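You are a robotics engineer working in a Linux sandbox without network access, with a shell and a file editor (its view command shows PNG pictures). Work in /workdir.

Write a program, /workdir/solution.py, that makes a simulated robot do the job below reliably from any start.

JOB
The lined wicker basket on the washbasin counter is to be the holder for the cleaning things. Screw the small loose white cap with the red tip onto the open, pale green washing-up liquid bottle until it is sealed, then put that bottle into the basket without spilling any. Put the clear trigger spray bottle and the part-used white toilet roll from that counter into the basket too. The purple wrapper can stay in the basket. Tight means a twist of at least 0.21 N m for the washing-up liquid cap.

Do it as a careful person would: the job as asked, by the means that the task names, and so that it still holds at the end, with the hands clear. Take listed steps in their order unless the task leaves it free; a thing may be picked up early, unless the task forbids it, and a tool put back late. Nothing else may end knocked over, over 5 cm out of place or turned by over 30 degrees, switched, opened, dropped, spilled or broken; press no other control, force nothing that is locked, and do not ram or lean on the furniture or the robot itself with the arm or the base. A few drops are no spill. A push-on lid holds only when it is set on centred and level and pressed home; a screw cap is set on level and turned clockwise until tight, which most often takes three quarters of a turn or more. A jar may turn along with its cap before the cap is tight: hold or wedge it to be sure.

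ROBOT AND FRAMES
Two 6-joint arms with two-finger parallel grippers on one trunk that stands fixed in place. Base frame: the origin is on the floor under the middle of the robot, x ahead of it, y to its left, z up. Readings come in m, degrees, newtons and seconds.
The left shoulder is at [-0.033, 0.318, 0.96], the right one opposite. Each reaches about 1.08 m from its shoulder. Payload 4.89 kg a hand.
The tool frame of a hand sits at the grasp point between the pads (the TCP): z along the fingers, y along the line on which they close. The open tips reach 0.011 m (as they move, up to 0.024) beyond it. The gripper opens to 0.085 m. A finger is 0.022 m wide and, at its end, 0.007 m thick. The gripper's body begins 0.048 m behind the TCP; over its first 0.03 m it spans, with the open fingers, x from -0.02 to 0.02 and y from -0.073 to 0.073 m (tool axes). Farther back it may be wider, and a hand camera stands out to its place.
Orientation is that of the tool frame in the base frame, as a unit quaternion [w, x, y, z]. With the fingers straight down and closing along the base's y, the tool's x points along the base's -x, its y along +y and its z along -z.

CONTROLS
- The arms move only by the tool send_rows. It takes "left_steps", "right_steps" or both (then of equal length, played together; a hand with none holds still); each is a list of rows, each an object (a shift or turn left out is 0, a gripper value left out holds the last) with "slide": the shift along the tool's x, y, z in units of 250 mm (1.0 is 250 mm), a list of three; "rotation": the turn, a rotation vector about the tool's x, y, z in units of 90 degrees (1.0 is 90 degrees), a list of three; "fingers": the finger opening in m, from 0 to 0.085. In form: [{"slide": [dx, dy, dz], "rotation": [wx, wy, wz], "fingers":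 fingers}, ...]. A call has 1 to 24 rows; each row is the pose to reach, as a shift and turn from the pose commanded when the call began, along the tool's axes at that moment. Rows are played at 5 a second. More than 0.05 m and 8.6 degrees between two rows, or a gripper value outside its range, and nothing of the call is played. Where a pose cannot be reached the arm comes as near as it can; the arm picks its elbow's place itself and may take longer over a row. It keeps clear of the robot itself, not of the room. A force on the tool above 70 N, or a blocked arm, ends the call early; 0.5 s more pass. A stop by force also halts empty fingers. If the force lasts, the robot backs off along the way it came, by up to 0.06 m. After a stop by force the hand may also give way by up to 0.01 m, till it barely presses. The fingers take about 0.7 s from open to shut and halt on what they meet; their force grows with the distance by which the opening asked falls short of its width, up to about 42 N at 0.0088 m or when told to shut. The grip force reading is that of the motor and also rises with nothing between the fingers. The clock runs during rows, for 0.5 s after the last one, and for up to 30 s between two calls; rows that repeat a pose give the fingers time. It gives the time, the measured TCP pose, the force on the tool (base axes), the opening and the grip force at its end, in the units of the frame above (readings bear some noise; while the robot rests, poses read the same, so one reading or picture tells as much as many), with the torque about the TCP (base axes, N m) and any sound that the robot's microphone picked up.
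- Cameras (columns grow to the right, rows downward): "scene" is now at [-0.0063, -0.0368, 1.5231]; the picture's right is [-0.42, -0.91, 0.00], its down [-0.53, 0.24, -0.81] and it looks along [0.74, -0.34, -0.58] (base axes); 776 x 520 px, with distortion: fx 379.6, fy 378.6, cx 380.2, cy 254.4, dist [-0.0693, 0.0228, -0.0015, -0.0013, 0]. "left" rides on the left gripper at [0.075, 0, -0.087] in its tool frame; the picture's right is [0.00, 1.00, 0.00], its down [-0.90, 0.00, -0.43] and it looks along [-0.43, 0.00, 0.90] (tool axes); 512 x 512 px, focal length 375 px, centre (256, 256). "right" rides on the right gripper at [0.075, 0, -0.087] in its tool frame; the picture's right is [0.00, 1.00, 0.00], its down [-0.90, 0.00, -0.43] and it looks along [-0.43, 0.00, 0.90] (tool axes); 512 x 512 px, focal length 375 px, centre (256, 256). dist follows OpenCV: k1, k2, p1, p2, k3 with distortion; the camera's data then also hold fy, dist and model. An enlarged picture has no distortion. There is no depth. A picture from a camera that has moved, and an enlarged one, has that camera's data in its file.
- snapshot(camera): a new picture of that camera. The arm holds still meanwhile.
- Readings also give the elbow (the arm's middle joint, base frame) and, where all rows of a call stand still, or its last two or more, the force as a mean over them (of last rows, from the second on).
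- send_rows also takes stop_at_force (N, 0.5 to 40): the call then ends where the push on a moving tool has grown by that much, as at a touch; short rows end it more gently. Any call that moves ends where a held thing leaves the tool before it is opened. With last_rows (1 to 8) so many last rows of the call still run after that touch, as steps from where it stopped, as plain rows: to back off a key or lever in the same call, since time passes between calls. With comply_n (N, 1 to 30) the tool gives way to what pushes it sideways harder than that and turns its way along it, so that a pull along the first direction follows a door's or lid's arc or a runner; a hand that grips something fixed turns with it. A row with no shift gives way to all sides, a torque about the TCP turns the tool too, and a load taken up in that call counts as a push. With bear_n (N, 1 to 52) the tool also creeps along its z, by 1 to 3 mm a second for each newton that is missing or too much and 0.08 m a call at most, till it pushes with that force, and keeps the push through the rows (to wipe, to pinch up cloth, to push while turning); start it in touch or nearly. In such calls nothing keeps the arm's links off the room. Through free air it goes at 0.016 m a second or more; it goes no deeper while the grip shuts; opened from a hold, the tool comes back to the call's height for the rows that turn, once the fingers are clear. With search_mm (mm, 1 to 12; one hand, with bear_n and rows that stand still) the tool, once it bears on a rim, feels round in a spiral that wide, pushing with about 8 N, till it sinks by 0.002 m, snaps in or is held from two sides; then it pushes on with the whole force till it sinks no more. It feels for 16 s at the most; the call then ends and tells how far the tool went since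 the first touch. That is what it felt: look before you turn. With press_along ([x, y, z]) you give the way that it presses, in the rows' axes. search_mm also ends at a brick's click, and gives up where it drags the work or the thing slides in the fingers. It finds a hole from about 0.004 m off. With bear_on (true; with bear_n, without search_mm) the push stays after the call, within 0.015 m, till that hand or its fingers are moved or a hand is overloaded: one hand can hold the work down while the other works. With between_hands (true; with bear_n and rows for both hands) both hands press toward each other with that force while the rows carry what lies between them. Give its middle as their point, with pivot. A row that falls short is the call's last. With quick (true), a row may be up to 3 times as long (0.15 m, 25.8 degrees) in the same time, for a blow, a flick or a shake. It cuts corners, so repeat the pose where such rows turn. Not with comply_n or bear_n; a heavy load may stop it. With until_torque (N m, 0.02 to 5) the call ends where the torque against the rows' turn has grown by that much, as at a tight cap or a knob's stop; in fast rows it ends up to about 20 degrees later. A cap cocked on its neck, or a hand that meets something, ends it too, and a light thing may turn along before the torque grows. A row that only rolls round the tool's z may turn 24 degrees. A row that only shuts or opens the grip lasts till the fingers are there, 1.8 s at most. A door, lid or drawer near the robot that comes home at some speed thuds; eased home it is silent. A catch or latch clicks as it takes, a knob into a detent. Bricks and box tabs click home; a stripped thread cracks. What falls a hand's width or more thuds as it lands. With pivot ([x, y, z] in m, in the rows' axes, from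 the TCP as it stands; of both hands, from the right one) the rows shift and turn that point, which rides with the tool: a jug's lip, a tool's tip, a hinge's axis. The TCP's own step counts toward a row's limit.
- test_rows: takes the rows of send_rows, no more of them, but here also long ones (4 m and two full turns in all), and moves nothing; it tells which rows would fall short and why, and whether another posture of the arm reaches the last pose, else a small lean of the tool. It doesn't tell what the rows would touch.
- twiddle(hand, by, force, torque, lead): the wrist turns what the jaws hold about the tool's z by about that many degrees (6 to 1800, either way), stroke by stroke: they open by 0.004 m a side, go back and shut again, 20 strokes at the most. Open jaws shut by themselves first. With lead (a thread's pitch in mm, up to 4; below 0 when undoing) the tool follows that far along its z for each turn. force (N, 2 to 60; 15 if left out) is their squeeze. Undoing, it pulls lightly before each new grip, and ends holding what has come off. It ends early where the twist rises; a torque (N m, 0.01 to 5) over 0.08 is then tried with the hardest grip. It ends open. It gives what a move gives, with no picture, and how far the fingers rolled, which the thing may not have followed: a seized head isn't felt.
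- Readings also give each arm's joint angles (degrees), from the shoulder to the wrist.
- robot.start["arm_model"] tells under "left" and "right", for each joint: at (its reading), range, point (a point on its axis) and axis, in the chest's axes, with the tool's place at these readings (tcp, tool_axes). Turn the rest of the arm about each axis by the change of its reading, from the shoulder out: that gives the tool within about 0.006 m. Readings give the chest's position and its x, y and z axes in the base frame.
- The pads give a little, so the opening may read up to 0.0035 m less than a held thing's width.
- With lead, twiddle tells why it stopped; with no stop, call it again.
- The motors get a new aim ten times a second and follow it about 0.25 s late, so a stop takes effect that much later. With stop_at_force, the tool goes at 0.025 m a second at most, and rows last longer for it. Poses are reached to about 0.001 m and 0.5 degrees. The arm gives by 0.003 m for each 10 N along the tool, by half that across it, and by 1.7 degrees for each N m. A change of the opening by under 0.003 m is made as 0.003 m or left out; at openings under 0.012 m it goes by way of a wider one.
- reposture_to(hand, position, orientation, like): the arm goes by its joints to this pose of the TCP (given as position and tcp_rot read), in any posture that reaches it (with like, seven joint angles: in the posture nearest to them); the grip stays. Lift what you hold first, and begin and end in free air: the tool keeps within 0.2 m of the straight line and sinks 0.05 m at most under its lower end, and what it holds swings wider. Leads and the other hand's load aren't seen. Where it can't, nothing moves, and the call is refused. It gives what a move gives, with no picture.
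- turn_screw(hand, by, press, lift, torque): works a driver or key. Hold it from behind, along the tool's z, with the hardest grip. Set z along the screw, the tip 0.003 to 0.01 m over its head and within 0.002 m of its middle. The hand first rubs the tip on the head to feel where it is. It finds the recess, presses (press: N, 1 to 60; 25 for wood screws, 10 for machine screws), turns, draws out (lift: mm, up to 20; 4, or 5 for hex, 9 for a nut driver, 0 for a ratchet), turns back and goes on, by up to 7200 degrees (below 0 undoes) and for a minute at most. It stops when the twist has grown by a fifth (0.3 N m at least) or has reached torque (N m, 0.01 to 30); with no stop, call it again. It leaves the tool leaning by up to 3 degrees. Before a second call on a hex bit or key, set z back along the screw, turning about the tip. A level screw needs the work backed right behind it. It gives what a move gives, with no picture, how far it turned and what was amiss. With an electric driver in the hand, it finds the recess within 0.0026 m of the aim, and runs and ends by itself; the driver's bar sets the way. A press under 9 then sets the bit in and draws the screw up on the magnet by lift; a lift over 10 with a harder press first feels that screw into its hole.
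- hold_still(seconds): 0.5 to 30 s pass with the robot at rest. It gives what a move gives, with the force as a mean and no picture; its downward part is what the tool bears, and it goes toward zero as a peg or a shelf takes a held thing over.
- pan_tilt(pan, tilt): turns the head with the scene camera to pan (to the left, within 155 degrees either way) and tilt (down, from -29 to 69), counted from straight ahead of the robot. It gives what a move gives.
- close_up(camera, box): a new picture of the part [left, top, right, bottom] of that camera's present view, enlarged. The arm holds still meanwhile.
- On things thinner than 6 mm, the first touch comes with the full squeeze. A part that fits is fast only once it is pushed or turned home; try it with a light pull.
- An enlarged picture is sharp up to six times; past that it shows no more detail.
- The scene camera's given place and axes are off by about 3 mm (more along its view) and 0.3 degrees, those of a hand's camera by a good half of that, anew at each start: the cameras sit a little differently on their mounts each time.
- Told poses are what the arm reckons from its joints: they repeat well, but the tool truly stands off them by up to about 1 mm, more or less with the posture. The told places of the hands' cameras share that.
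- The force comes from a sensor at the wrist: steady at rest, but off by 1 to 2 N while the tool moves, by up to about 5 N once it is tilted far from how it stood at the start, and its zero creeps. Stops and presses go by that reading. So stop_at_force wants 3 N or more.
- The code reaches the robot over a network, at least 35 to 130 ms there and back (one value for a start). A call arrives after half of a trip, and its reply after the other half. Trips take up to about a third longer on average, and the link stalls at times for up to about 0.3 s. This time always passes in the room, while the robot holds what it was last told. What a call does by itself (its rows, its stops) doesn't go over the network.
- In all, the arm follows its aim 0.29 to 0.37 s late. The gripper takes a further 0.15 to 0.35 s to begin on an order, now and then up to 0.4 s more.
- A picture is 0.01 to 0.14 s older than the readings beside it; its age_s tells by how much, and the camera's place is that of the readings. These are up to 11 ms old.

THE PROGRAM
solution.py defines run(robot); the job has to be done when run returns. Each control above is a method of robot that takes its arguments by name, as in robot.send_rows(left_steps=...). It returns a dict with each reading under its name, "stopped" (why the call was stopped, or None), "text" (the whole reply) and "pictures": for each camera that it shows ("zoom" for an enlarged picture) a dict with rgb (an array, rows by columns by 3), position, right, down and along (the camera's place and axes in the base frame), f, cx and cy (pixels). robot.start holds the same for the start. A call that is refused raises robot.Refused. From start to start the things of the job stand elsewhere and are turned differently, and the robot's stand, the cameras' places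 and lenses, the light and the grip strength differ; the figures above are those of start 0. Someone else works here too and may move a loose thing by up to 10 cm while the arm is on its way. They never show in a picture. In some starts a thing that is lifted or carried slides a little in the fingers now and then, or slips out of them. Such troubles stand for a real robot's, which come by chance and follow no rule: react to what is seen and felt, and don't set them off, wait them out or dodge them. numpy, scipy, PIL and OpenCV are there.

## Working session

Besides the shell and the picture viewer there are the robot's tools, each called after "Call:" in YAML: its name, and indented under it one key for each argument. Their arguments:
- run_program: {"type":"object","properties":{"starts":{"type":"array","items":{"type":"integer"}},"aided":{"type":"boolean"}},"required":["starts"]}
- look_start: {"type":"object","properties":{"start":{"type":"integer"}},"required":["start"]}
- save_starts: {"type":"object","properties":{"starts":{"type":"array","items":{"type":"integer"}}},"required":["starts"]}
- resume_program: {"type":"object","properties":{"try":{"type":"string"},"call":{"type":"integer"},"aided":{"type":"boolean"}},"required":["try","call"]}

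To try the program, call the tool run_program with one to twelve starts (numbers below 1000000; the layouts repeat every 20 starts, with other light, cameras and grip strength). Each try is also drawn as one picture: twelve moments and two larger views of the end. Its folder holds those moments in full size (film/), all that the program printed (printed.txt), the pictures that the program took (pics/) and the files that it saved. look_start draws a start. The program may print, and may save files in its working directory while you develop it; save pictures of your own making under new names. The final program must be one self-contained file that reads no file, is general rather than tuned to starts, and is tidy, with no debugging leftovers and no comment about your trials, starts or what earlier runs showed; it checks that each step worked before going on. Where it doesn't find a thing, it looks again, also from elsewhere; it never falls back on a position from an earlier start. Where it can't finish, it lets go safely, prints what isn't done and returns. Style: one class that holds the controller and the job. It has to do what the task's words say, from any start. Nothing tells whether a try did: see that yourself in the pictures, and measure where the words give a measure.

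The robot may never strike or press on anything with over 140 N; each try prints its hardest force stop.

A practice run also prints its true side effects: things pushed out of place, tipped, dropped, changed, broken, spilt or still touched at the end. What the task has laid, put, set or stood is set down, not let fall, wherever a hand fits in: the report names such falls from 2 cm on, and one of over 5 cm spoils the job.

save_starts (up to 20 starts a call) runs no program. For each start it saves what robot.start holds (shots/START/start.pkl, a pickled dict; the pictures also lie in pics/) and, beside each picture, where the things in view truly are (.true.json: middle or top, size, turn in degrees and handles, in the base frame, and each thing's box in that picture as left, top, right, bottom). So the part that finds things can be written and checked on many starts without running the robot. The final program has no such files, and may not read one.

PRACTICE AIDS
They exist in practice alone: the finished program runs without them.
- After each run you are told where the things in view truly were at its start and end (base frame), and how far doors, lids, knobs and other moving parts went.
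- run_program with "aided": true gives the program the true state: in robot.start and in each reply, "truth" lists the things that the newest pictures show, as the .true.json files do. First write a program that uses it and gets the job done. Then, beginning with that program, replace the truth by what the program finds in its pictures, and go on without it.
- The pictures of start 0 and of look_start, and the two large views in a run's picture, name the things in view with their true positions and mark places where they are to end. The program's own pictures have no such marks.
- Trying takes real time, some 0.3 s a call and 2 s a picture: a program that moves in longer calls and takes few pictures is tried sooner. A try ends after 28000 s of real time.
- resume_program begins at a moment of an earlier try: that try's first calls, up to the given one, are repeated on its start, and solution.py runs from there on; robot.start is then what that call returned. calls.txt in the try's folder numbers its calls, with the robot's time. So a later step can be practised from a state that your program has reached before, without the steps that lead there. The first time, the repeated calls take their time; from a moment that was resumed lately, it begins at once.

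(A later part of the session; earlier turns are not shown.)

```bash
cd /workdir && ls . src dev tmp runs && wc -l src/*.py && cat src/a_head.py
```

```text
.:
dev
pics
runs
shots
solution.py
src
start0
tmp

dev:
base.py
build.sh
data.py
evalfind.py
fake.py
layouts.py
mont.py
util.py

runs:
002_start17
003_start0
004_start11
004_start14
005_start3
006_start3
007_start3
008_start3
009_start3
011_start6
012_start104
012_start1054
012_start20
012_start2026
012_start3047
012_start31417
012_start41
012_start50089
012_start62
012_start700031
012_start83
012_start999999
013_start3
014_start3
015_start0
015_start6
016_start0
017_start0
018_start0
019_start0
019_start6

src:
a2_vision.py
a_head.py
b_motion.py
c_plan.py
d_aided.py
e_job.py

tmp:
a.png
b.png
cal.py
dbg.py
f1.txt
m_r0.png
m_r12.png
m_r18.png
m_r6.png
m_s0.png
m_s12.png
m_s16.png
m_s4.png
m_s8.png
rollopt.py
sol_aided.py
v1.py
  144 src/a2_vision.py
  213 src/a_head.py
   74 src/b_motion.py
  195 src/c_plan.py
   22 src/d_aided.py
  194 src/e_job.py
  842 total
"""Seals the washing-up liquid bottle and stows it, the spray bottle and the toilet roll in the basket.

The right hand does the work and its camera does the seeing.  A pose of that hand is
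(x, y, z, heading, lean): the fingers lean from straight down toward the heading, in degrees.
The place of an upright thing is (x, y, z of its foot, yaw).
"""
import functools
import itertools

import cv2
import numpy as np
from scipy.sparse.csgraph import shortest_path
from scipy.spatial import cKDTree
from scipy.spatial.transform import Rotation

# The built-in furniture, as boxes (x from, x to, y from, y to, z from, z to).
COUNTER = 0.848
FURNITURE = np.array([
    (0.572, 1.2, -1.2, 0.0, 0.0, 0.828),        # cabinet; finger tips may come down to its top
    (0.897, 1.2, -1.2, 0.6, 0.0, 2.5),          # back wall
    (0.560, 1.2, -0.078, 0.6, 0.0, 2.5),        # left wall and door frame
    (0.250, 1.2, -1.2, -0.80, 0.0, 2.5),        # right wall and pull cord
    (0.730, 1.2, -1.2, -0.508, 0.0, 0.912),     # basin
    (0.680, 1.2, -1.2, -0.520, 0.0, 0.912),
    (0.640, 1.2, -1.2, -0.545, 0.0, 0.912),
    (0.585, 1.2, -1.2, -0.590, 0.0, 0.912),
    (0.710, 1.2, -1.2, -0.640, 0.0, 1.30),      # taps
    (0.750, 1.2, -1.2, 0.0, 1.57, 2.5),         # wall rack
    (0.100, 0.42, -0.03, 0.6, 1.0, 1.7),        # the parked left hand
])

# Each thing is a list of parts; a part is a squareness (2 is an ellipse) and a stack of
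# rings (height, centre along x, half length, half width), in the thing's own axes.
SHAPES = {
    "cap": [
        (2, [(0, 0, .0126, .0126), (.0155, 0, .0126, .0126), (.024, 0, .0065, .0065), (.031, 0, .0065, .0065)]),
        (2, [(.032, 0, .0095, .0095), (.035, 0, .0095, .0095), (.039, 0, .0035, .0035), (.039, 0, 0, 0)]),
    ],
    "bottle": [
        (2, [(0, 0, .034, .0215), (.08, 0, .035, .0225), (.152, 0, .029, .019), (.167, 0, .023, .016),
             (.179, 0, .0097, .0097), (.1925, 0, .0097, .0097)]),
    ],
    "spray": [
        (2.4, [(0, .006, .044, .025), (.02, .006, .046, .027), (.1, .007, .045, .027), (.13, .013, .038, .024),
               (.15, .016, .028, .02), (.17, .011, .023, .017), (.196, .006, .015, .015)]),
        (2, [(.196, .005, .0165, .0165), (.21, .005, .0165, .0165), (.236, .001, .022, .015)]),
        (2.6, [(.236, -.002, .038, .012), (.242, -.002, .042, .0145), (.25, -.005, .04, .0145),
               (.257, -.012, .03, .011), (.261, -.02, .012, .005), (.261, -.02, 0, 0)]),
        (4, [(.239, -.047, .005, .009), (.256, -.047, .005, .009), (.257, -.046, .003, .003),
             (.264, -.034, .007, .003)]),
        (2, [(.202, -.046, .002, .004), (.22, -.036, .005, .006), (.236, -.031, .007, .007)]),
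    ],
    "roll": [
        (2, [(0, 0, .034, .034), (.097, 0, .034, .034), (.097, 0, .0215, .0215)]),
    ],
    "basket": [
        (12, [(0, 0, .102, .076), (.16, 0, .113, .091), (.165, 0, .119, .096), (.192, 0, .119, .096),
              (.2, 0, .111, .088), (.192, 0, .103, .079), (.011, 0, .093, .071)]),
    ],
}
NECK_TOP = 0.1925       # of the open bottle, above its foot
CAP_SET = 0.182         # foot of the cap when it is set on the neck
CAP_HOME = 0.1795       # and when it is screwed home
OVER_RIM = 0.21         # lift from the basket's floor that clears its rim
SHAPES["capped bottle"] = SHAPES["bottle"] + [
    (squareness, [(z + CAP_HOME, x, a, b) for z, x, a, b in rings]) for squareness, rings in SHAPES["cap"]]

# How each shape is held: the point between the pads (along x, height), how far the finger
# tips go past it, the thing's width there and the opening for getting round it.
HOLDS = {
    "cap": (0, .009, .007, .025, .045),
    "bottle": (0, .1875, .005, .0194, .036),
    "capped bottle": (0, CAP_HOME + .009, .007, .025, .04),
    "spray": (.004, .248, .012, .029, .05),
    "roll": (0, .091, .006, .068, .082),
}
SQUEEZE = {"cap": .025, "bottle": .005, "capped bottle": .025, "spray": .029, "roll": .005}

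# Where each thing goes in the basket (along it, across it, height) and how it may be turned there.
# The bottles stand side by side at the far end, which leaves the near end open for the hand with the roll.
BERTHS = {
    "bottle": ((.047, .038, .011), (0, 180, -10, 10, 170, 190)),
    "spray": ((.04, -.034, .011), (180, 8)),
    "roll": ((-.049, 0, .018), (0,)),
}

ARM_BASE = np.array([0.06, -0.42, 0.96])
CAMERA = np.array([0.075, 0.0, -0.087])     # in the tool frame
CAMERA_TILT = 25.46                         # between its view and the fingers
UP = np.array([0.0, 0.0, 1.0, 0.0, 0.0])

AMPLE, SNUG, TIGHT = 0.025, 0.01, 0.002     # room that is plenty, wanted on the way, needed at a grasp
STAND_OFF = 0.05                            # from here the hand comes straight onto a thing
LIFT = 0.02                                 # first lift of a thing, to feel that it comes along
SKIM = 0.005                                # height at which a thing is slid over the counter
REGRIP = 0.034                              # opening between two strokes on the cap
RELEASE = 0.009                             # how much wider than a thing the fingers open to leave it
TWIST = 0.28                                # N m; the cap is tight from 0.21 on


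def wrap(angle, period=360):
    return (angle + period / 2) % period - period / 2


def spin(yaw):
    c, s = np.cos(np.radians(yaw)), np.sin(np.radians(yaw))
    return np.array([[c, -s, 0], [s, c, 0], [0, 0, 1]])


def tool_axes(poses):
    """The rotation matrices of one pose or of many."""
    heading, lean = np.radians(poses[..., 3]), np.radians(poses[..., 4])
    y = np.stack([-np.sin(heading), np.cos(heading), 0 * heading], -1)
    z = np.stack([np.sin(lean) * np.cos(heading), np.sin(lean) * np.sin(heading), -np.cos(lean)], -1)
    return np.stack([np.cross(y, z), y, z], -1)


def backed(poses, distance):
    """Poses drawn back along the fingers."""
    poses = np.array(poses, float)
    poses[..., :3] -= distance * tool_axes(poses)[..., 2]
    return poses


def between(start, end, step, turn):
    """Poses from start to end, both included, at most step metres and turn degrees apart."""
    change = end - start
    count = max(np.linalg.norm(change[:3]) / step, np.linalg.norm(change[3:]) / turn, 1)
    return np.linspace(start, end, int(np.ceil(count)) + 1)


def outline(part, around):
    """The rings of a part as points, indexed by ring, then by the way round it."""
    squareness, rings = part
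    angle = np.linspace(0, 2 * np.pi, around, endpoint=False)
    c, s = np.cos(angle), np.sin(angle)
    scale = (np.abs(c) ** squareness + np.abs(s) ** squareness) ** (-1 / squareness)
    return np.array([np.stack([x + a * c * scale, b * s * scale, z + 0 * c], -1) for z, x, a, b in rings])


@functools.lru_cache(None)
def skin(shape, spacing):
    """Points all over the surface of a shape."""
    points = []
    for part in SHAPES[shape]:
        rings = outline(part, max(8, int(7 * max(ring[2] for ring in part[1]) / spacing)))
        for low, high in zip(rings, rings[1:]):
            count = int(np.linalg.norm(high - low, axis=1).max() / spacing) + 1
            points.append(np.linspace(low, high, count, endpoint=False).reshape(-1, 3))
        points.append(rings[-1])
    return np.vstack(points)


def finger_reach(opening):
    """How far the finger tips stand out past the TCP."""
    return np.sqrt(0.0572 ** 2 - (0.0371 - (0.085 - opening) / 2) ** 2) - 0.0325


def hold_pose(shape, place, heading, lean):
    """The pose in which the hand holds a shape that stands at a place."""
    along, height, past, width, _ = HOLDS[shape]
    return backed(np.r_[place[:3] + spin(place[3]) @ (along, 0, height), heading, lean], finger_reach(width) - past)


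def merit(poses, room):
    """Room counts until there is enough of it; then the plainer pose is the better."""
    return room.clip(None, 0.015) - 3e-5 * np.abs(poses[:, 4]) - 1e-5 * np.abs(poses[:, 3])


def hand_balls(opening):
    """The gripper and its camera as balls (x, y, z, radius) in the tool frame."""
    tip, half = finger_reach(opening), opening / 2
    swing = np.radians(46 * (0.085 - opening) / 0.085 - 7)
    knuckle = (half + .0257, tip - .051)
    joint = (.0306 + .0317 * np.cos(swing), .0317 * np.sin(swing) - .0836)
    links = [((half + .0035, tip - .0035), (half + .0035, tip - .034), .0035, (-.0075, 0, .0075)),
             ((half + .008, tip - .03), knuckle, .007, (-.0065, .0065)),
             (knuckle, joint, .007, (-.0065, .0065)),
             (joint, (.0306, -.0836), .008, (-.0065, .0065)),
             ((half + .008, tip - .048), (.0127, -.0775), .007, (-.013, .013))]
    balls = [(x, side * y, z, radius) for start, end, radius, rows in links
             for y, z in np.linspace(start, end, 5) for x in rows for side in (-1, 1)]
    balls += [(.025 * np.cos(a), .025 * np.sin(a), -.094, .013) for a in np.arange(8) * np.pi / 4]
    balls += [(0, 0, -.068, .02)] + [(0, 0, z, .04) for z in np.linspace(-.125, -.25, 6)]
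    balls += [(-.042, y, z, .013) for y in (-.004, .004) for z in (-.086, -.113)]
    balls += [(.082 + x, y, z - .096, .009) for x in (-.009, .009) for y in (-.007, .007) for z in (-.013, .013)]
    balls += [(x, 0, -.115, .01) for x in (.045, .06)]
    return np.array(balls)


def arm_balls(poses):
    """The wrist and forearm as balls for each pose, and whether the arm can take that pose."""
    axes = tool_axes(poses)
    along = axes[:, :, 2]
    wrist = poses[:, :3] - 0.242 * along - ARM_BASE
    pan = np.arctan2(wrist[:, 1], wrist[:, 0]) - np.arcsin(0.134 / np.hypot(*wrist[:, :2].T).clip(0.14))
    out = np.stack([np.cos(pan), np.sin(pan), 0 * pan], -1)
    side = np.cross((0, 0, 1), out)
    link = np.cross(along, side)
    link /= np.linalg.norm(link, axis=1, keepdims=True)
    knee = wrist - 0.1 * link
    radial, height = (knee * out).sum(1), knee[:, 2]
    span = np.hypot(radial, height)
    rise = np.arctan2(height, radial) + np.arccos(((span ** 2 + 0.425 ** 2 - 0.392 ** 2) / (0.85 * span)).clip(-1, 1))
    elbow = 0.425 * (np.cos(rise)[:, None] * out + np.outer(np.sin(rise), (0, 0, 1))) + 0.007 * side
    fore = knee - 0.127 * side
    centres = np.concatenate([np.linspace(wrist + 0.1 * (wrist - knee), knee, 4), np.linspace(knee, fore, 4)[1:],
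                              np.linspace(fore, elbow, 10)]).swapaxes(0, 1) + ARM_BASE
    radii = np.r_[np.full(7, 0.046), np.full(10, 0.054)]
    able = (span < 0.806) & (span > 0.25) & (np.abs(poses[:, 3]) < 180) & (-(link * axes[:, :, 0]).sum(1) > -0.97)
    return centres, radii, able
```

```bash
cd /workdir && cat src/a2_vision.py src/b_motion.py
```

```text
def ring(radius, height, count=8):
    return [(radius * np.cos(a), radius * np.sin(a), height) for a in np.arange(count) * 2 * np.pi / count]


# Points of each shape that show a certain colour.
MARKS = {
    "cap": {"red": ring(.004, .035), "pale": ring(.004, .012, 4)},
    "bottle": {"green": [(x, 0, z) for x in (-.02, 0, .02) for z in (.115, .135, .155)] + [(0, 0, .172), (0, 0, .185)]},
    "capped bottle": {"red": ring(.004, CAP_HOME + .035), "pale": ring(.004, CAP_HOME + .012, 4)},
    "spray": {"red": [(-.048, y, z) for y in (-.006, .006) for z in (.243, .252)]
              + [(-.044, 0, .26), (-.036, 0, .263), (-.032, 0, .229), (-.036, 0, .22), (-.041, 0, .211)],
              "pale": [(x, 0, .248) for x in (-.025, -.01, .005, .02, .033)] + ring(.008, .205, 4)},
    "roll": {"dark": ring(.012, .097), "pale": ring(.028, .097, 12)},
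    "basket": {"dark": [(x, y, z) for x in (-.09, 0, .09) for y in (-.065, 0, .065) for z in (.02, .08)],
               "pale": outline((12, [(.197, 0, .112, .089)]), 24)[0]},
}
# The range of yaws that look different, the step in which they are tried, and how far off the colours may lead.
SEARCH = {"cap": (1, 1, .006), "bottle": (180, 15, .012), "capped bottle": (180, 15, .006), "spray": (360, 12, .009),
          "roll": (1, 1, .009), "basket": (180, 6, .018)}


@functools.lru_cache(None)
def mesh_edges(shape):
    """Short edges all over a shape: their middles, their spans and the normals of the two faces at each."""
    edges = []
    for part in SHAPES[shape]:
        rings = outline(part, 144 if shape == "basket" else 40)
        rings = np.concatenate([np.linspace(low, high, int(abs(high - low).max() / 0.008) + 1, endpoint=False)
                                for low, high in zip(rings, rings[1:])] + [rings[-1:]])
        up, around = np.diff(rings, axis=0), np.roll(rings, -1, 1) - rings
        faces = np.cross(around[1:] + around[:-1], up + np.roll(up, -1, 1))
        faces /= np.linalg.norm(faces, axis=2, keepdims=True)
        ends = np.broadcast_to((0, 0, 1.0), faces[:1].shape)
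        edges.append(np.stack([rings[:-1] + up / 2, up, faces, np.roll(faces, 1, 1)], 2))
        edges.append(np.stack([rings + around / 2, around, np.concatenate([-ends, faces]),
                               np.concatenate([faces, ends])], 2))
    edges = np.concatenate([group.reshape(-1, 4, 3) for group in edges])
    return edges[np.linalg.norm(edges[:, 1], axis=1) > 1e-5].swapaxes(0, 1)


def project(view, points):
    local = (points - view["position"]) @ np.column_stack([view["right"], view["down"], view["along"]])
    return (local[..., :2] / local[..., 2:].clip(0.01) * view["f"] + (view["cx"], view["cy"])).astype(np.float32)


def sample(view, layer, points):
    """The values of a layer of a view at points that are indexed by two numbers."""
    return cv2.remap(view[layer], project(view, points) - 0.5, None, cv2.INTER_LINEAR)


def ramp(value, low, high):
    return ((value - low) / (high - low)).clip(0, 1)


def white_of(picture):
    """The colour of the tiles, which fill most of the bright part of a picture."""
    colours = picture["rgb"].reshape(-1, 3).astype(np.float32)
    bright = colours.sum(1)
    low, high = np.percentile(bright, (60, 92))
    return np.median(colours[(bright >= low) & (bright <= high)], 0) + 4


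def make_view(picture, white, hidden):
    """A picture with layers for its colours and its edges, blank where the balls in hidden cover it."""
    view = dict(picture)
    clear = np.ones(picture["rgb"].shape[:2], np.float32)
    depths = (hidden[:, :3] - view["position"]) @ view["along"]
    for (u, v), depth, radius in zip(project(view, hidden[:, :3]), depths, hidden[:, 3]):
        if depth > radius + 0.02:
            cv2.circle(clear, (int(u), int(v)), int(view["f"] * (radius + 0.004) / depth), 0, -1)
    blur = max(1.0, view["f"] / 900)
    colour = cv2.GaussianBlur((picture["rgb"] + np.float32(4)) / white, None, blur)
    red, green, blue = np.log(colour).transpose(2, 0, 1)
    view["clear"] = clear
    view["red"] = clear * ramp(red - green, 0.5, 0.75) * ramp(red - blue, 0.7, 0.9) * ramp(red, -1.5, -1.1)
    view["green"] = clear * ramp(cv2.GaussianBlur(green - red, None, 2 * blur), 0.01, 0.07) * ramp(green, -1.2, -0.8)
    view["dark"] = clear * ramp(green, -0.6, -1.1)
    view["pale"] = clear * ramp(green, -0.8, -0.4) * ramp(np.abs(red - blue), 0.33, 0.2)
    across, down = (cv2.Sobel(np.sqrt(colour), cv2.CV_32F, dx, 1 - dx, scale=blur / 8) for dx in (1, 0))
    view["edges"] = np.dstack([clear * (a * b).mean(2) for a, b in ((across, across), (across, down), (down, down))])
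    return view


def colour_match(views, shape, yaw, spots):
    """How well the colours fit a shape that stands at each of the spots, from 0 to 1."""
    match = 1
    for layer, points in MARKS[shape].items():
        points = spots[:, None] + np.array(points) @ spin(yaw).T
        shown = sum(sample(view, "clear", points).mean(1) for view in views).clip(0.7 * len(views))
        match = match * sum(sample(view, layer, points).mean(1) for view in views) / shown
    return match ** (1 / len(MARKS[shape]))


def contour(view, shape, place):
    """Where a shape shows edges in a view: points from its foot, their normals in the picture, their lengths."""
    middle, span, one, other = mesh_edges(shape) @ spin(place[3]).T
    sight = view["position"] - place[:3] - middle
    front = (one * sight).sum(1) > 0, (other * sight).sum(1) > 0
    shows = (front[0] != front[1]) | (front[0] & ((one * other).sum(1) < 0.5))
    middle, span = middle[shows], span[shows]
    run = project(view, place[:3] + middle + span / 2) - project(view, place[:3] + middle - span / 2)
    length = np.linalg.norm(run, axis=1) + 1e-6
    return middle, run[:, ::-1] * (1, -1) / length[:, None], length / view["f"]


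def edge_match(views, shape, yaw, spots):
    """How well the edges fit a shape that stands at each of the spots, which lie close together."""
    total, shown = 0, 1e-6
    for view in views:
        points, normals, lengths = contour(view, shape, np.r_[spots.mean(0), yaw])
        xx, xy, yy = sample(view, "edges", spots[:, None] + points).transpose(2, 0, 1)
        across = (xx * normals[:, 0] ** 2 + 2 * xy * normals.prod(1) + yy * normals[:, 1] ** 2).clip(0)
        across, along = np.sqrt(across), np.sqrt((xx + yy - across).clip(0))
        total = total + ((across - 1.5 * along).clip(0) / (across + 0.012)) @ lengths
        shown += sample(view, "clear", spots.mean(0) + points[None])[0] @ lengths
    return total / shown


def patch(centre, reach, count):
    """A level square grid of points."""
    steps = np.linspace(-reach, reach, count)
    return centre[:3] + np.array([(dx, dy, 0) for dx in steps for dy in steps])


def best_fit(views, shape, guesses, reach, count=13):
    """The best match near any of the guessed places: (match, place)."""
    fits = []
    for guess in guesses:
        spots = patch(guess, reach, count)
        match = edge_match(views, shape, guess[3], spots) * (0.3 + colour_match(views, shape, guess[3], spots))
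        fits.append((match.max(), np.r_[spots[match.argmax()], guess[3]]))
    return max(fits, key=lambda fit: fit[0])


def find(views, shape, spots):
    """The place of a shape that stands somewhere about the spots: (match, place)."""
    turn, step, reach = SEARCH[shape]
    guesses = [np.r_[spots[colour_match(views, shape, yaw, spots).argmax()], yaw] for yaw in range(0, turn, step)]
    place = best_fit(views, shape, guesses, reach)[1]
    for turns, reach in (((-1, -0.5, 0, 0.5, 1), reach / 3), ((-0.25, 0, 0.25), 0.0012)):
        match, place = best_fit(views, shape, [place + (0, 0, 0, step * t) for t in turns], reach, 9)
    return match, place


class CleaningThings:
    """The controller of the right hand and the job that it does."""

    def __init__(self, robot):
        self.robot = robot
        self.state = robot.start
        self.places = {}
        self.capped = False
        self.sealed = False
        self.stowed = set()
        self.held = None            # the name of a thing and the pose at which it was taken
        self.opening = 0.085

    # ------------------------------------------------------------------ motion

    def call(self, control, **arguments):
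        self.state = getattr(self.robot, control)(**arguments)
        return self.state

    def tool(self, hand="right"):
        w, x, y, z = self.state[hand + "_tcp_rot"]
        return np.array(self.state[hand + "_position"]), Rotation.from_quat((x, y, z, w)).as_matrix()

    def pose(self, hand="right"):
        position, axes = self.tool(hand)
        heading = np.degrees(np.arctan2(-axes[0, 1], axes[1, 1]))
        return np.r_[position, heading, np.degrees(np.arctan2(axes[:, 2] @ spin(heading)[:, 0], -axes[2, 2]))]

    def play(self, poses, hand="right", **options):
        """Sends the hand through poses; tells why it was stopped, if it was."""
        for first in range(0, len(poses), 24):
            position, axes = self.tool(hand)
            rows = [{"slide": ((pose[:3] - position) @ axes / 0.25).tolist(),
                     "rotation": (Rotation.from_matrix(axes.T @ tool_axes(pose)).as_rotvec(degrees=True) / 90).tolist()}
                    for pose in poses[first:first + 24]]
            if self.call("send_rows", **{hand + "_steps": rows}, **options)["stopped"]:
                return self.state["stopped"]
        return None

    def move(self, goal, step=0.025, hand="right"):
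        """Goes straight to a pose, easing in and out."""
        start = self.pose(hand)
        share = np.linspace(0, 1, len(between(start, goal, step, 5)) + 1)[1:, None]
        stopped = self.play(start + (goal - start) * share ** 2 * (3 - 2 * share), hand)
        if stopped or np.linalg.norm(self.pose(hand)[:3] - goal[:3]) > 0.006:
            raise RuntimeError(f"the hand was held up on its way ({stopped})")

    def feel(self, goal, force, step=0.005):
        """Creeps straight toward a pose; tells whether something stopped the hand."""
        return bool(self.play(between(self.pose(), goal, step, 2)[1:], stop_at_force=force))

    def grip(self, opening):
        self.opening = opening
        self.call("send_rows", right_steps=[{"fingers": opening}])
        return self.state["right_grip_width"]

    def balls(self):
        """The hand as it is now, with what it holds."""
        balls = hand_balls(np.clip(self.state["right_grip_width"], 0, 0.085))
        if self.held:
            balls = np.vstack([balls, self.load(*self.held)])
        return balls

    def surroundings(self):
        return self.obstacles(*(self.held or ())[:1])

    def travel(self, goal):
        """Goes to a pose round all that is known to be in the way."""
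        way = self.route(self.pose(), goal, self.balls(), self.surroundings())
        if way is None:
            raise RuntimeError("there is no clear way for the hand")
        for corner in way[1:]:
            self.move(corner, 0.018 if self.held else 0.028)
```

```bash
cd /workdir && cat src/c_plan.py src/d_aided.py src/e_job.py
```

```text
    # ------------------------------------------------------------------ planning

    def shape(self, name):
        return "capped bottle" if name == "bottle" and self.capped else name

    def surface(self, name, place, spacing=0.012, above=0.0):
        """Points on a thing that stands at a place, from some height on."""
        points = skin(self.shape(name), spacing)
        return points[points[:, 2] >= above] @ spin(place[3]).T + place[:3]

    def obstacles(self, *without):
        return cKDTree(np.vstack([self.surface(name, place, 0.004) for name, place in self.places.items()
                                  if name not in without]))

    def load(self, name, grasp):
        """A thing taken at a grasp, as balls in the tool frame, less the foot that it may stand on."""
        points = self.surface(name, self.places[name], above=0.008)
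        return np.column_stack([(points - grasp[:3]) @ tool_axes(grasp), np.zeros(len(points))])

    @staticmethod
    def room_at(points, radii, obstacles):
        """The free room round balls, counted up to AMPLE."""
        flat, radii = points.reshape(-1, 3), np.broadcast_to(radii, points.shape[:-1]).ravel()
        room = np.full(len(flat), np.inf)
        for box in FURNITURE:
            out = np.maximum(box[0::2] - flat, flat - box[1::2])
            room = np.minimum(room, np.linalg.norm(out.clip(0), axis=1) + out.max(1).clip(None, 0))
        for group, radius in ((radii <= 0.02, 0.02), (radii > 0.02, 0.055)):
            near = obstacles.query(flat[group], distance_upper_bound=radius + AMPLE)[0]
            room[group] = np.minimum(room[group], near)
        return (room - radii).clip(None, AMPLE).reshape(points.shape[:-1])

    def clearance(self, poses, balls, obstacles):
        """The least room round the arm and the balls on the tool, per pose; -1 where out of reach."""
        poses = np.atleast_2d(poses)
        centres, radii, able = arm_balls(poses)
        room = np.full(len(poses), -1.0)
        if able.any():
            carried = balls[:, :3] @ tool_axes(poses[able]).swapaxes(1, 2) + poses[able, None, :3]
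            room[able] = self.room_at(np.concatenate([carried, centres[able]], 1),
                                      np.r_[balls[:, 3], radii], obstacles).min(1)
        return room

    def route(self, start, goal, balls, obstacles, vias=None):
        """Corner poses of a short, roomy way from start to goal, or None."""
        if vias is None:
            vias = [backed(end, back) + rise * UP for end in (start, goal)
                    for rise, back in ((0.06, 0), (0.14, 0), (0.215, 0), (0.28, 0), (0, 0.08))]
            vias += [np.r_[0.5, -0.38, height, end[3:]] for end in (start, goal) for height in (1.2, 1.36)]
        nodes = np.array([start, goal] + list(vias))
        room = self.clearance(nodes, balls, obstacles)
        least = min(room[0], room[1], SNUG) - 0.0015
        nodes = nodes[room >= least]
        unchecked = set(itertools.combinations(range(len(nodes)), 2))
        cost = np.zeros((len(nodes), len(nodes)))
        for i, j in unchecked:
            cost[i, j] = 0.02 + np.linalg.norm((nodes[i] - nodes[j]) * (1, 1, 1, 0.002, 0.002))
        while True:
            lengths, before = shortest_path(cost, directed=False, indices=1, return_predecessors=True)
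            if np.isinf(lengths[0]):
                return None
            way = [0]
            while way[-1] != 1:
                way.append(before[way[-1]])
            fresh = unchecked & {(min(pair), max(pair)) for pair in zip(way, way[1:])}
            if not fresh:
                return nodes[way]
            unchecked -= fresh
            for i, j in fresh:
                room = self.clearance(between(nodes[i], nodes[j], 0.008, 4), balls, obstacles)
                crowding = ((1 - room / AMPLE) ** 2).sum()
                cost[i, j] = cost[i, j] + 0.1 * crowding if room.min() >= least else 0

    def grasp_room(self, name, poses, obstacles):
        """The least room round the hand as it comes onto a thing and shuts, per pose."""
        width, opening = HOLDS[self.shape(name)][3:]
        room = self.clearance(poses, hand_balls(opening), obstacles)
        for back, gap in ((0, width), (STAND_OFF / 2, opening), (STAND_OFF, opening)):
            good = room > 0
            room[good] = np.minimum(room[good], self.clearance(backed(poses[good], back), hand_balls(gap), obstacles))
        return room

    def grasps(self, name, leans):
        """Poses in which a thing can be taken where it stands and the room that each has, best first."""
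        place = self.places[name]
        headings = wrap(place[3] + np.array([0, 180])) if name == "spray" else np.arange(-160, 161, 10)
        poses = np.array([hold_pose(self.shape(name), place, heading, lean) for heading in headings for lean in leans])
        room = self.grasp_room(name, poses, self.obstacles(name))
        order = [i for i in np.argsort(-merit(poses, room)) if room[i] > TIGHT]
        return poses[order], room[order]

    def cap_grasp(self):
        poses, room = self.grasps("cap", (0,))
        return poses[0] if len(poses) and room[0] > 0.004 else None

    def screwing_arc(self, least=0.006):
        """The first and last heading of a stroke on the cap that has the least room or more, or None."""
        headings = np.arange(160, -161, -10)
        seat = self.places["bottle"] + (0, 0, CAP_HOME - 0.003, 0)
        poses = np.array([hold_pose("cap", seat, heading, 0) for heading in headings])
        balls, obstacles = hand_balls(REGRIP), self.obstacles("bottle", "cap")
        room = np.minimum(self.clearance(poses, balls, obstacles), self.clearance(poses + 0.03 * UP, balls, obstacles))
        arcs = [(min(room[i:i + n + 1].min(), 0.012) + 6e-4 * n - 2e-6 * abs(headings[i] + headings[i + n]),
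                 headings[i], headings[i + n])
                for n in range(5, 10) for i in range(len(headings) - n) if room[i:i + n + 1].min() >= least]
        return max(arcs)[1:] if arcs else None

    def free_spots(self, name):
        """Places on the counter where a thing would stand clear of the others, nearest first."""
        here, basket, obstacles = self.places[name], self.places["basket"], self.obstacles(name)
        spots = [np.array([x, y, COUNTER, here[3]]) for x in np.arange(0.615, 0.87, 0.015)
                 for y in np.arange(-0.51, -0.1, 0.015)]
        for spot in sorted(spots, key=lambda spot: np.linalg.norm(spot[:2] - here[:2])):
            if (np.abs((spot[:3] - basket[:3]) @ spin(basket[3]))[:2] > (0.1, 0.08)).any():
                if self.room_at(self.surface(name, spot), 0, obstacles).min() > 0.012:
                    yield spot

    def slide_plan(self, name, grasps, spot, least):
        """A grasp and a way to slide a thing just above the counter to a spot, or None."""
        obstacles, (poses, room) = self.obstacles(name), grasps
        shift = np.r_[spot[:2] - self.places[name][:2], 0, 0, 0]
        room = np.minimum(room, self.grasp_room(name, poses + shift, obstacles))
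        for i in [i for i in np.argsort(-merit(poses, room)) if room[i] >= least][:3]:
            start = poses[i] + SKIM * UP
            vias = [start + share * shift + (dx, dy, 0, 0, 0) for share in (0.2, 0.8)
                    for dx in (-0.025, 0, 0.025) for dy in (-0.025, 0, 0.025)]
            balls = np.vstack([hand_balls(HOLDS[self.shape(name)][3]), self.load(name, poses[i])])
            way = self.route(start, start + shift, balls, obstacles, vias)
            if way is not None:
                return name, poses[i], way
        return None

    def rearrangement(self, name, ready, least):
        """A plan to slide a thing to where ready() holds, or None."""
        here = self.places[name]
        poses, room = self.grasps(name, (0, 10, 20, 30, 45))
        grasps, tries = (poses[room >= least], room[room >= least]), 0
        for spot in self.free_spots(name) if len(grasps[0]) else ():
            self.places[name] = spot
            helps = ready()
            self.places[name] = here
            if helps:
                plan, tries = self.slide_plan(name, grasps, spot, least), tries + 1
                if plan or tries == 8:
                    return plan
        return None

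    def berths(self, name):
        """Places in the basket for a thing, each with the room round it."""
        basket, obstacles = self.places["basket"], self.obstacles(name)
        middle, yaws = BERTHS[name]
        offsets = sorted(itertools.product((0, -.004, .004), (0, -.004, .004), (0,)), key=np.linalg.norm)
        places, rooms = [], []
        for yaw in basket[3] + np.array(yaws):
            centre = basket[:3] - spin(yaw) @ (SHAPES[name][0][1][0][1], 0, 0)
            spots = [np.r_[centre + spin(basket[3]) @ np.add(middle, offset), yaw] for offset in offsets]
            room = np.array([self.room_at(self.surface(name, spot, above=0.012), 0, obstacles).min() for spot in spots])
            if name == "roll":
                places += [spot + (0, 0, 0, turn) for spot in spots for turn in range(0, 360, 4)]
                rooms += list(np.repeat(room, 90))
            else:
                best = np.argmax(room.clip(None, 0.007))
                places.append(spots[best])
                rooms.append(room[best])
        return np.array(places), np.array(rooms)

    def delivery(self, name, grasp, berths, obstacles):
        """The best pose for setting a thing that was taken at a grasp into a berth, and its room."""
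        here, (places, room) = self.places[name], berths
        offset = (grasp[:3] - here[:3]) @ spin(here[3])
        poses = np.array([np.r_[place[:3] + spin(place[3]) @ offset, wrap(grasp[3] + place[3] - here[3]), grasp[4]]
                          for place in places])
        room = np.where(arm_balls(poses + (OVER_RIM + 0.015) * UP)[2], room + 0.006, -1)
        balls = hand_balls(HOLDS[self.shape(name)][3] + RELEASE)
        for rise in (0, 0.025, 0.05, OVER_RIM):
            good = room > 0
            room[good] = np.minimum(room[good], self.clearance(poses[good] + rise * UP, balls, obstacles))
        best = np.argmax(room - 1e-5 * np.abs(poses[:, 3]))
        return poses[best], room[best]

    def stow_grasp(self, name):
        """The grasp that leaves most room on the counter and in the basket, with a way between, or None."""
        poses, room = self.grasps(name, (-10, -5, 0, 10) if name == "roll" else (0, 10, 20, 30, 40, 50))
        berths, obstacles = self.berths(name), self.obstacles(name)
        best, choice, tried = 0, None, set()
        for pose, worth in zip(poses, merit(poses, room)):
            if worth > best and (name != "roll" or pose[4] not in tried) and arm_balls(pose[None] + 0.24 * UP)[2]:
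                tried.add(pose[4])
                goal, there = self.delivery(name, pose, berths, obstacles)
                if there > best + 0.0005:
                    balls = np.vstack([hand_balls(HOLDS[self.shape(name)][3]), self.load(name, pose)])
                    if self.route(pose + LIFT * UP, goal + OVER_RIM * UP, balls, obstacles) is not None:
                        best, choice = min(worth, there), pose
        return choice

    # ------------------------------------------------------------------ seeing (aided)
    def survey(self):
        if self.places:
            self.travel(np.array([0.55, -0.36, 1.28, 0, 17]))
        else:
            self.move(np.array([0.55, -0.36, 1.28, 0, 17]))
        T = self.robot.snapshot(camera="right")["truth"] + self.robot.snapshot(camera="scene")["truth"]
        keys = dict(bottle='liquid bottle', spray='glass cleaner', roll='part-used', basket='wicker')
        for k, v in keys.items():
            for t in T:
                if v in t['name']:
                    self.places[k] = np.array([*t['centre'][:2], t['foot_top_z'][0], t['yaw']], float)
                    if t['tilt'] > 1: print('  TILT', k, t['tilt'])
                    break
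        self.places['basket'][3] = wrap(self.places['basket'][3], 180)
        if not self.capped:
            self.places['cap'] = np.array([.62, -.48, COUNTER, 0])
        print('survey', {k: v.round(3).tolist() for k, v in self.places.items()})

    def confirm(self, name):
        pass

    # ------------------------------------------------------------------ handling

    def take(self, name, grasp):
        """Takes hold of a thing where it stands."""
        width, opening = HOLDS[self.shape(name)][3:]
        self.grip(opening)
        self.travel(backed(grasp, STAND_OFF))
        self.confirm(name)
        if self.feel(grasp, 5):
            self.move(backed(grasp, STAND_OFF))
            raise RuntimeError(f"the fingers met something on their way onto the {name}")
        if abs(self.grip(width - SQUEEZE[self.shape(name)]) - width) > 0.006:
            self.grip(opening)
            self.move(backed(grasp, STAND_OFF))
            raise RuntimeError(f"the fingers missed the {name}")
        self.held = name, self.pose()

    def check_held(self):
        name = self.held[0]
        if self.state["right_grip_width"] < HOLDS[self.shape(name)][3] - 0.006:
            self.held = None
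            raise RuntimeError(f"the {name} has slipped out of the fingers")

    def let_go(self):
        """Opens the fingers round the thing that has been set down and notes where it is now."""
        name, grasp = self.held
        pose, place = self.pose(), self.places[name]
        turn = pose[3] - grasp[3]
        self.places[name] = np.r_[pose[:3] + spin(turn) @ (place[:3] - grasp[:3]), place[3] + turn]
        self.grip(HOLDS[self.shape(name)][3] + RELEASE)
        self.held = None

    def put_back(self):
        """Sets what the hand holds down where it was taken."""
        name, grasp = self.held
        self.check_held()
        self.travel(grasp + LIFT * UP)
        self.feel(grasp - 0.004 * UP, 3, 0.003)
        self.let_go()

    def slide(self, name, grasp, way):
        """Moves a thing just above the counter along a way."""
        self.take(name, grasp)
        for corner in way:
            self.move(corner, 0.008)
            self.check_held()
        self.feel(way[-1] - (SKIM + 0.003) * UP, 3, 0.002)
        self.let_go()
        self.grip(HOLDS[self.shape(name)][4])
        self.move(backed(self.pose(), STAND_OFF))

    def make_room(self, name, ready):
        """Slides a thing to where ready() holds; or else first one that is in the way of that."""
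        def plans(least):
            yield self.rearrangement(name, ready, least)
            for other in ("spray", "roll", "bottle"):
                if other != name and other not in self.stowed:
                    place = self.places.pop(other)
                    in_the_way = opens_up(least)
                    self.places[other] = place
                    if in_the_way:
                        yield self.rearrangement(other, lambda: spares_cap() and opens_up(least), least)

        def opens_up(least):
            return ready() or self.rearrangement(name, ready, least)

        def spares_cap():
            return self.capped or name == "cap" or self.cap_grasp() is not None

        plan = next(filter(None, itertools.chain(plans(0.008), plans(0.003))), None)
        if plan is None:
            raise RuntimeError(f"the hand has no room at the {name}")
        self.slide(*plan)

    # ------------------------------------------------------------------ the job

    def set_cap_on(self, heading):
        """Takes the cap and lowers it onto the neck, trying round about while it lands on the rim."""
        self.take("cap", self.cap_grasp())
        self.move(self.pose() + 0.03 * UP)
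        height = self.held[1][2] - COUNTER
        over = np.r_[self.places["bottle"][:2], COUNTER + height + NECK_TOP, heading, 0]
        self.travel(over + 0.03 * UP)
        self.check_held()
        self.confirm("bottle")
        self.move(over + 0.005 * UP)
        for tap in range(40):
            aim = over + 0.00075 * np.sqrt(tap) * np.r_[spin(137.5 * tap)[:, 0], 0, 0]
            self.play([self.pose() + 0.003 * UP, aim + 0.003 * UP] if tap else [aim + 0.003 * UP])
            if not self.feel(aim - (NECK_TOP - CAP_SET + 0.005) * UP, 3, 0.002):
                break
            if self.pose()[2] < over[2] - 0.006:
                print("  taps", tap + 1, (self.pose() - over)[:3].round(4))  # DEV
                self.places["bottle"][:2] = self.pose()[:2]
                del self.places["cap"]
                self.capped, self.held = True, None
                return
        self.move(self.pose() + 0.03 * UP)
        raise RuntimeError("the cap did not go onto the neck")

    def bear(self, press, turns=(0, 0, 0), **options):
        """Presses on the cap and turns it clockwise through the given angles."""
        rows = [{"rotation": [0, 0, float(turn) / 90]} for turn in turns]
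        return self.call("send_rows", right_steps=rows, bear_n=press, **options)["stopped"]

    def screw(self, first, last):
        """Turns the cap in strokes between two headings until it is tight.  The press on the cap holds
        the bottle fast on the counter, and grows where the bottle would turn along."""
        press, turned, twists = 16, 0, []
        while turned < 1080:
            self.grip(REGRIP)
            seat = self.places["bottle"] + (0, 0, max(CAP_SET - 0.003 * turned / 360, CAP_HOME), 0)
            self.move(hold_pose("cap", seat, first, 0))
            zero = self.call("hold_still", seconds=0.5)["right_moment"][2]
            if abs(self.grip(0) - HOLDS["cap"][3]) > 0.004:
                self.grip(REGRIP)
                raise RuntimeError("the cap is not between the fingers")
            self.bear(press)
            if not twists and self.bear(press, np.linspace(0, first - last, 19)[1:], until_torque=0.1):
                press, twists = 30, [0]
                self.bear(press)
            while twists and self.pose()[3] > last + 3 and not self.sealed:
                self.bear(press, (2, 4, 4, 4))
                twists.append(self.state["right_moment"][2] - zero)
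                print("   twist", round(twists[-1], 3), press, self.pose().round(4), self.state["right_ft_force"])  # DEV
                self.sealed = twists[-1] > TWIST
                if len(twists) > 3 and twists[-1] < twists[-4] + 0.03:
                    self.sealed |= press >= 46 and min(twists[-3:]) > 0.23
                    press = min(press + 8, 46)
            turned += first - self.pose()[3]
            print("  stroke", round(turned), self.pose().round(4), self.state["right_moment"], zero, self.state["right_grasp_force"])  # DEV
            self.bear(1, (0,) * 5)
            self.places["bottle"][:2] = self.pose()[:2]
            if self.sealed:
                break
        self.grip(HOLDS["capped bottle"][4])
        self.move(backed(self.pose(), STAND_OFF))
        if not self.sealed:
            raise RuntimeError("the cap does not get tight")

    def seal(self):
        if not self.capped and self.cap_grasp() is None:
            return self.make_room("cap", lambda: self.cap_grasp() is not None)
        arc = self.screwing_arc()
        print("  arc", arc)  # DEV
        if arc is None:
            return self.make_room("bottle", lambda: self.screwing_arc(0.01))
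        if not self.capped:
            self.set_cap_on(arc[0])
        else:
            self.grip(REGRIP)
            self.travel(hold_pose("cap", self.places["bottle"] + (0, 0, CAP_SET + STAND_OFF, 0), arc[0], 0))
        self.screw(*arc)

    def stow(self, name):
        grasp = self.stow_grasp(name)
        print("  grasp", name, grasp)  # DEV
        if grasp is None:
            return self.make_room(name, lambda: len(self.grasps(name, (10, 30))[0]) and self.stow_grasp(name) is not None)
        self.take(name, grasp)
        print("  took", self.state["right_grip_width"], self.state["right_grasp_force"], self.state["right_ft_force"])  # DEV
        self.move(self.pose() + LIFT * UP, 0.008)
        print("  lifted", self.state["right_grip_width"], self.state["right_grasp_force"], self.state["right_ft_force"])  # DEV
        self.check_held()
        goal, room = self.delivery(name, self.held[1], self.berths(name), self.obstacles(name))
        print("  goal", round(room, 4), goal)  # DEV
        self.travel(goal + OVER_RIM * UP)
        self.check_held()
        self.feel(goal - (0 if name == "roll" else 0.006) * UP, 5)
        print("  down", self.pose() - goal, self.state["right_ft_force"], self.state["right_grip_width"])  # DEV
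        self.let_go()
        self.stowed.add(name)
        self.move(self.pose() + 0.06 * UP, 0.008)

    def run(self):
        self.move(np.array([0.3, 0.07, 1.15, 0, 0]), hand="left")
        troubles = 0
        while len(self.stowed) < 3 and troubles < 6:
            try:
                if self.held:
                    self.put_back()
                self.survey()
                if not self.sealed:
                    self.seal()
                else:
                    self.stow(next(name for name in ("bottle", "spray", "roll") if name not in self.stowed))
            except RuntimeError as trouble:
                print("Trouble:", trouble)
                troubles += 1
        self.survey()


def run(robot):
    CleaningThings(robot).run()
```

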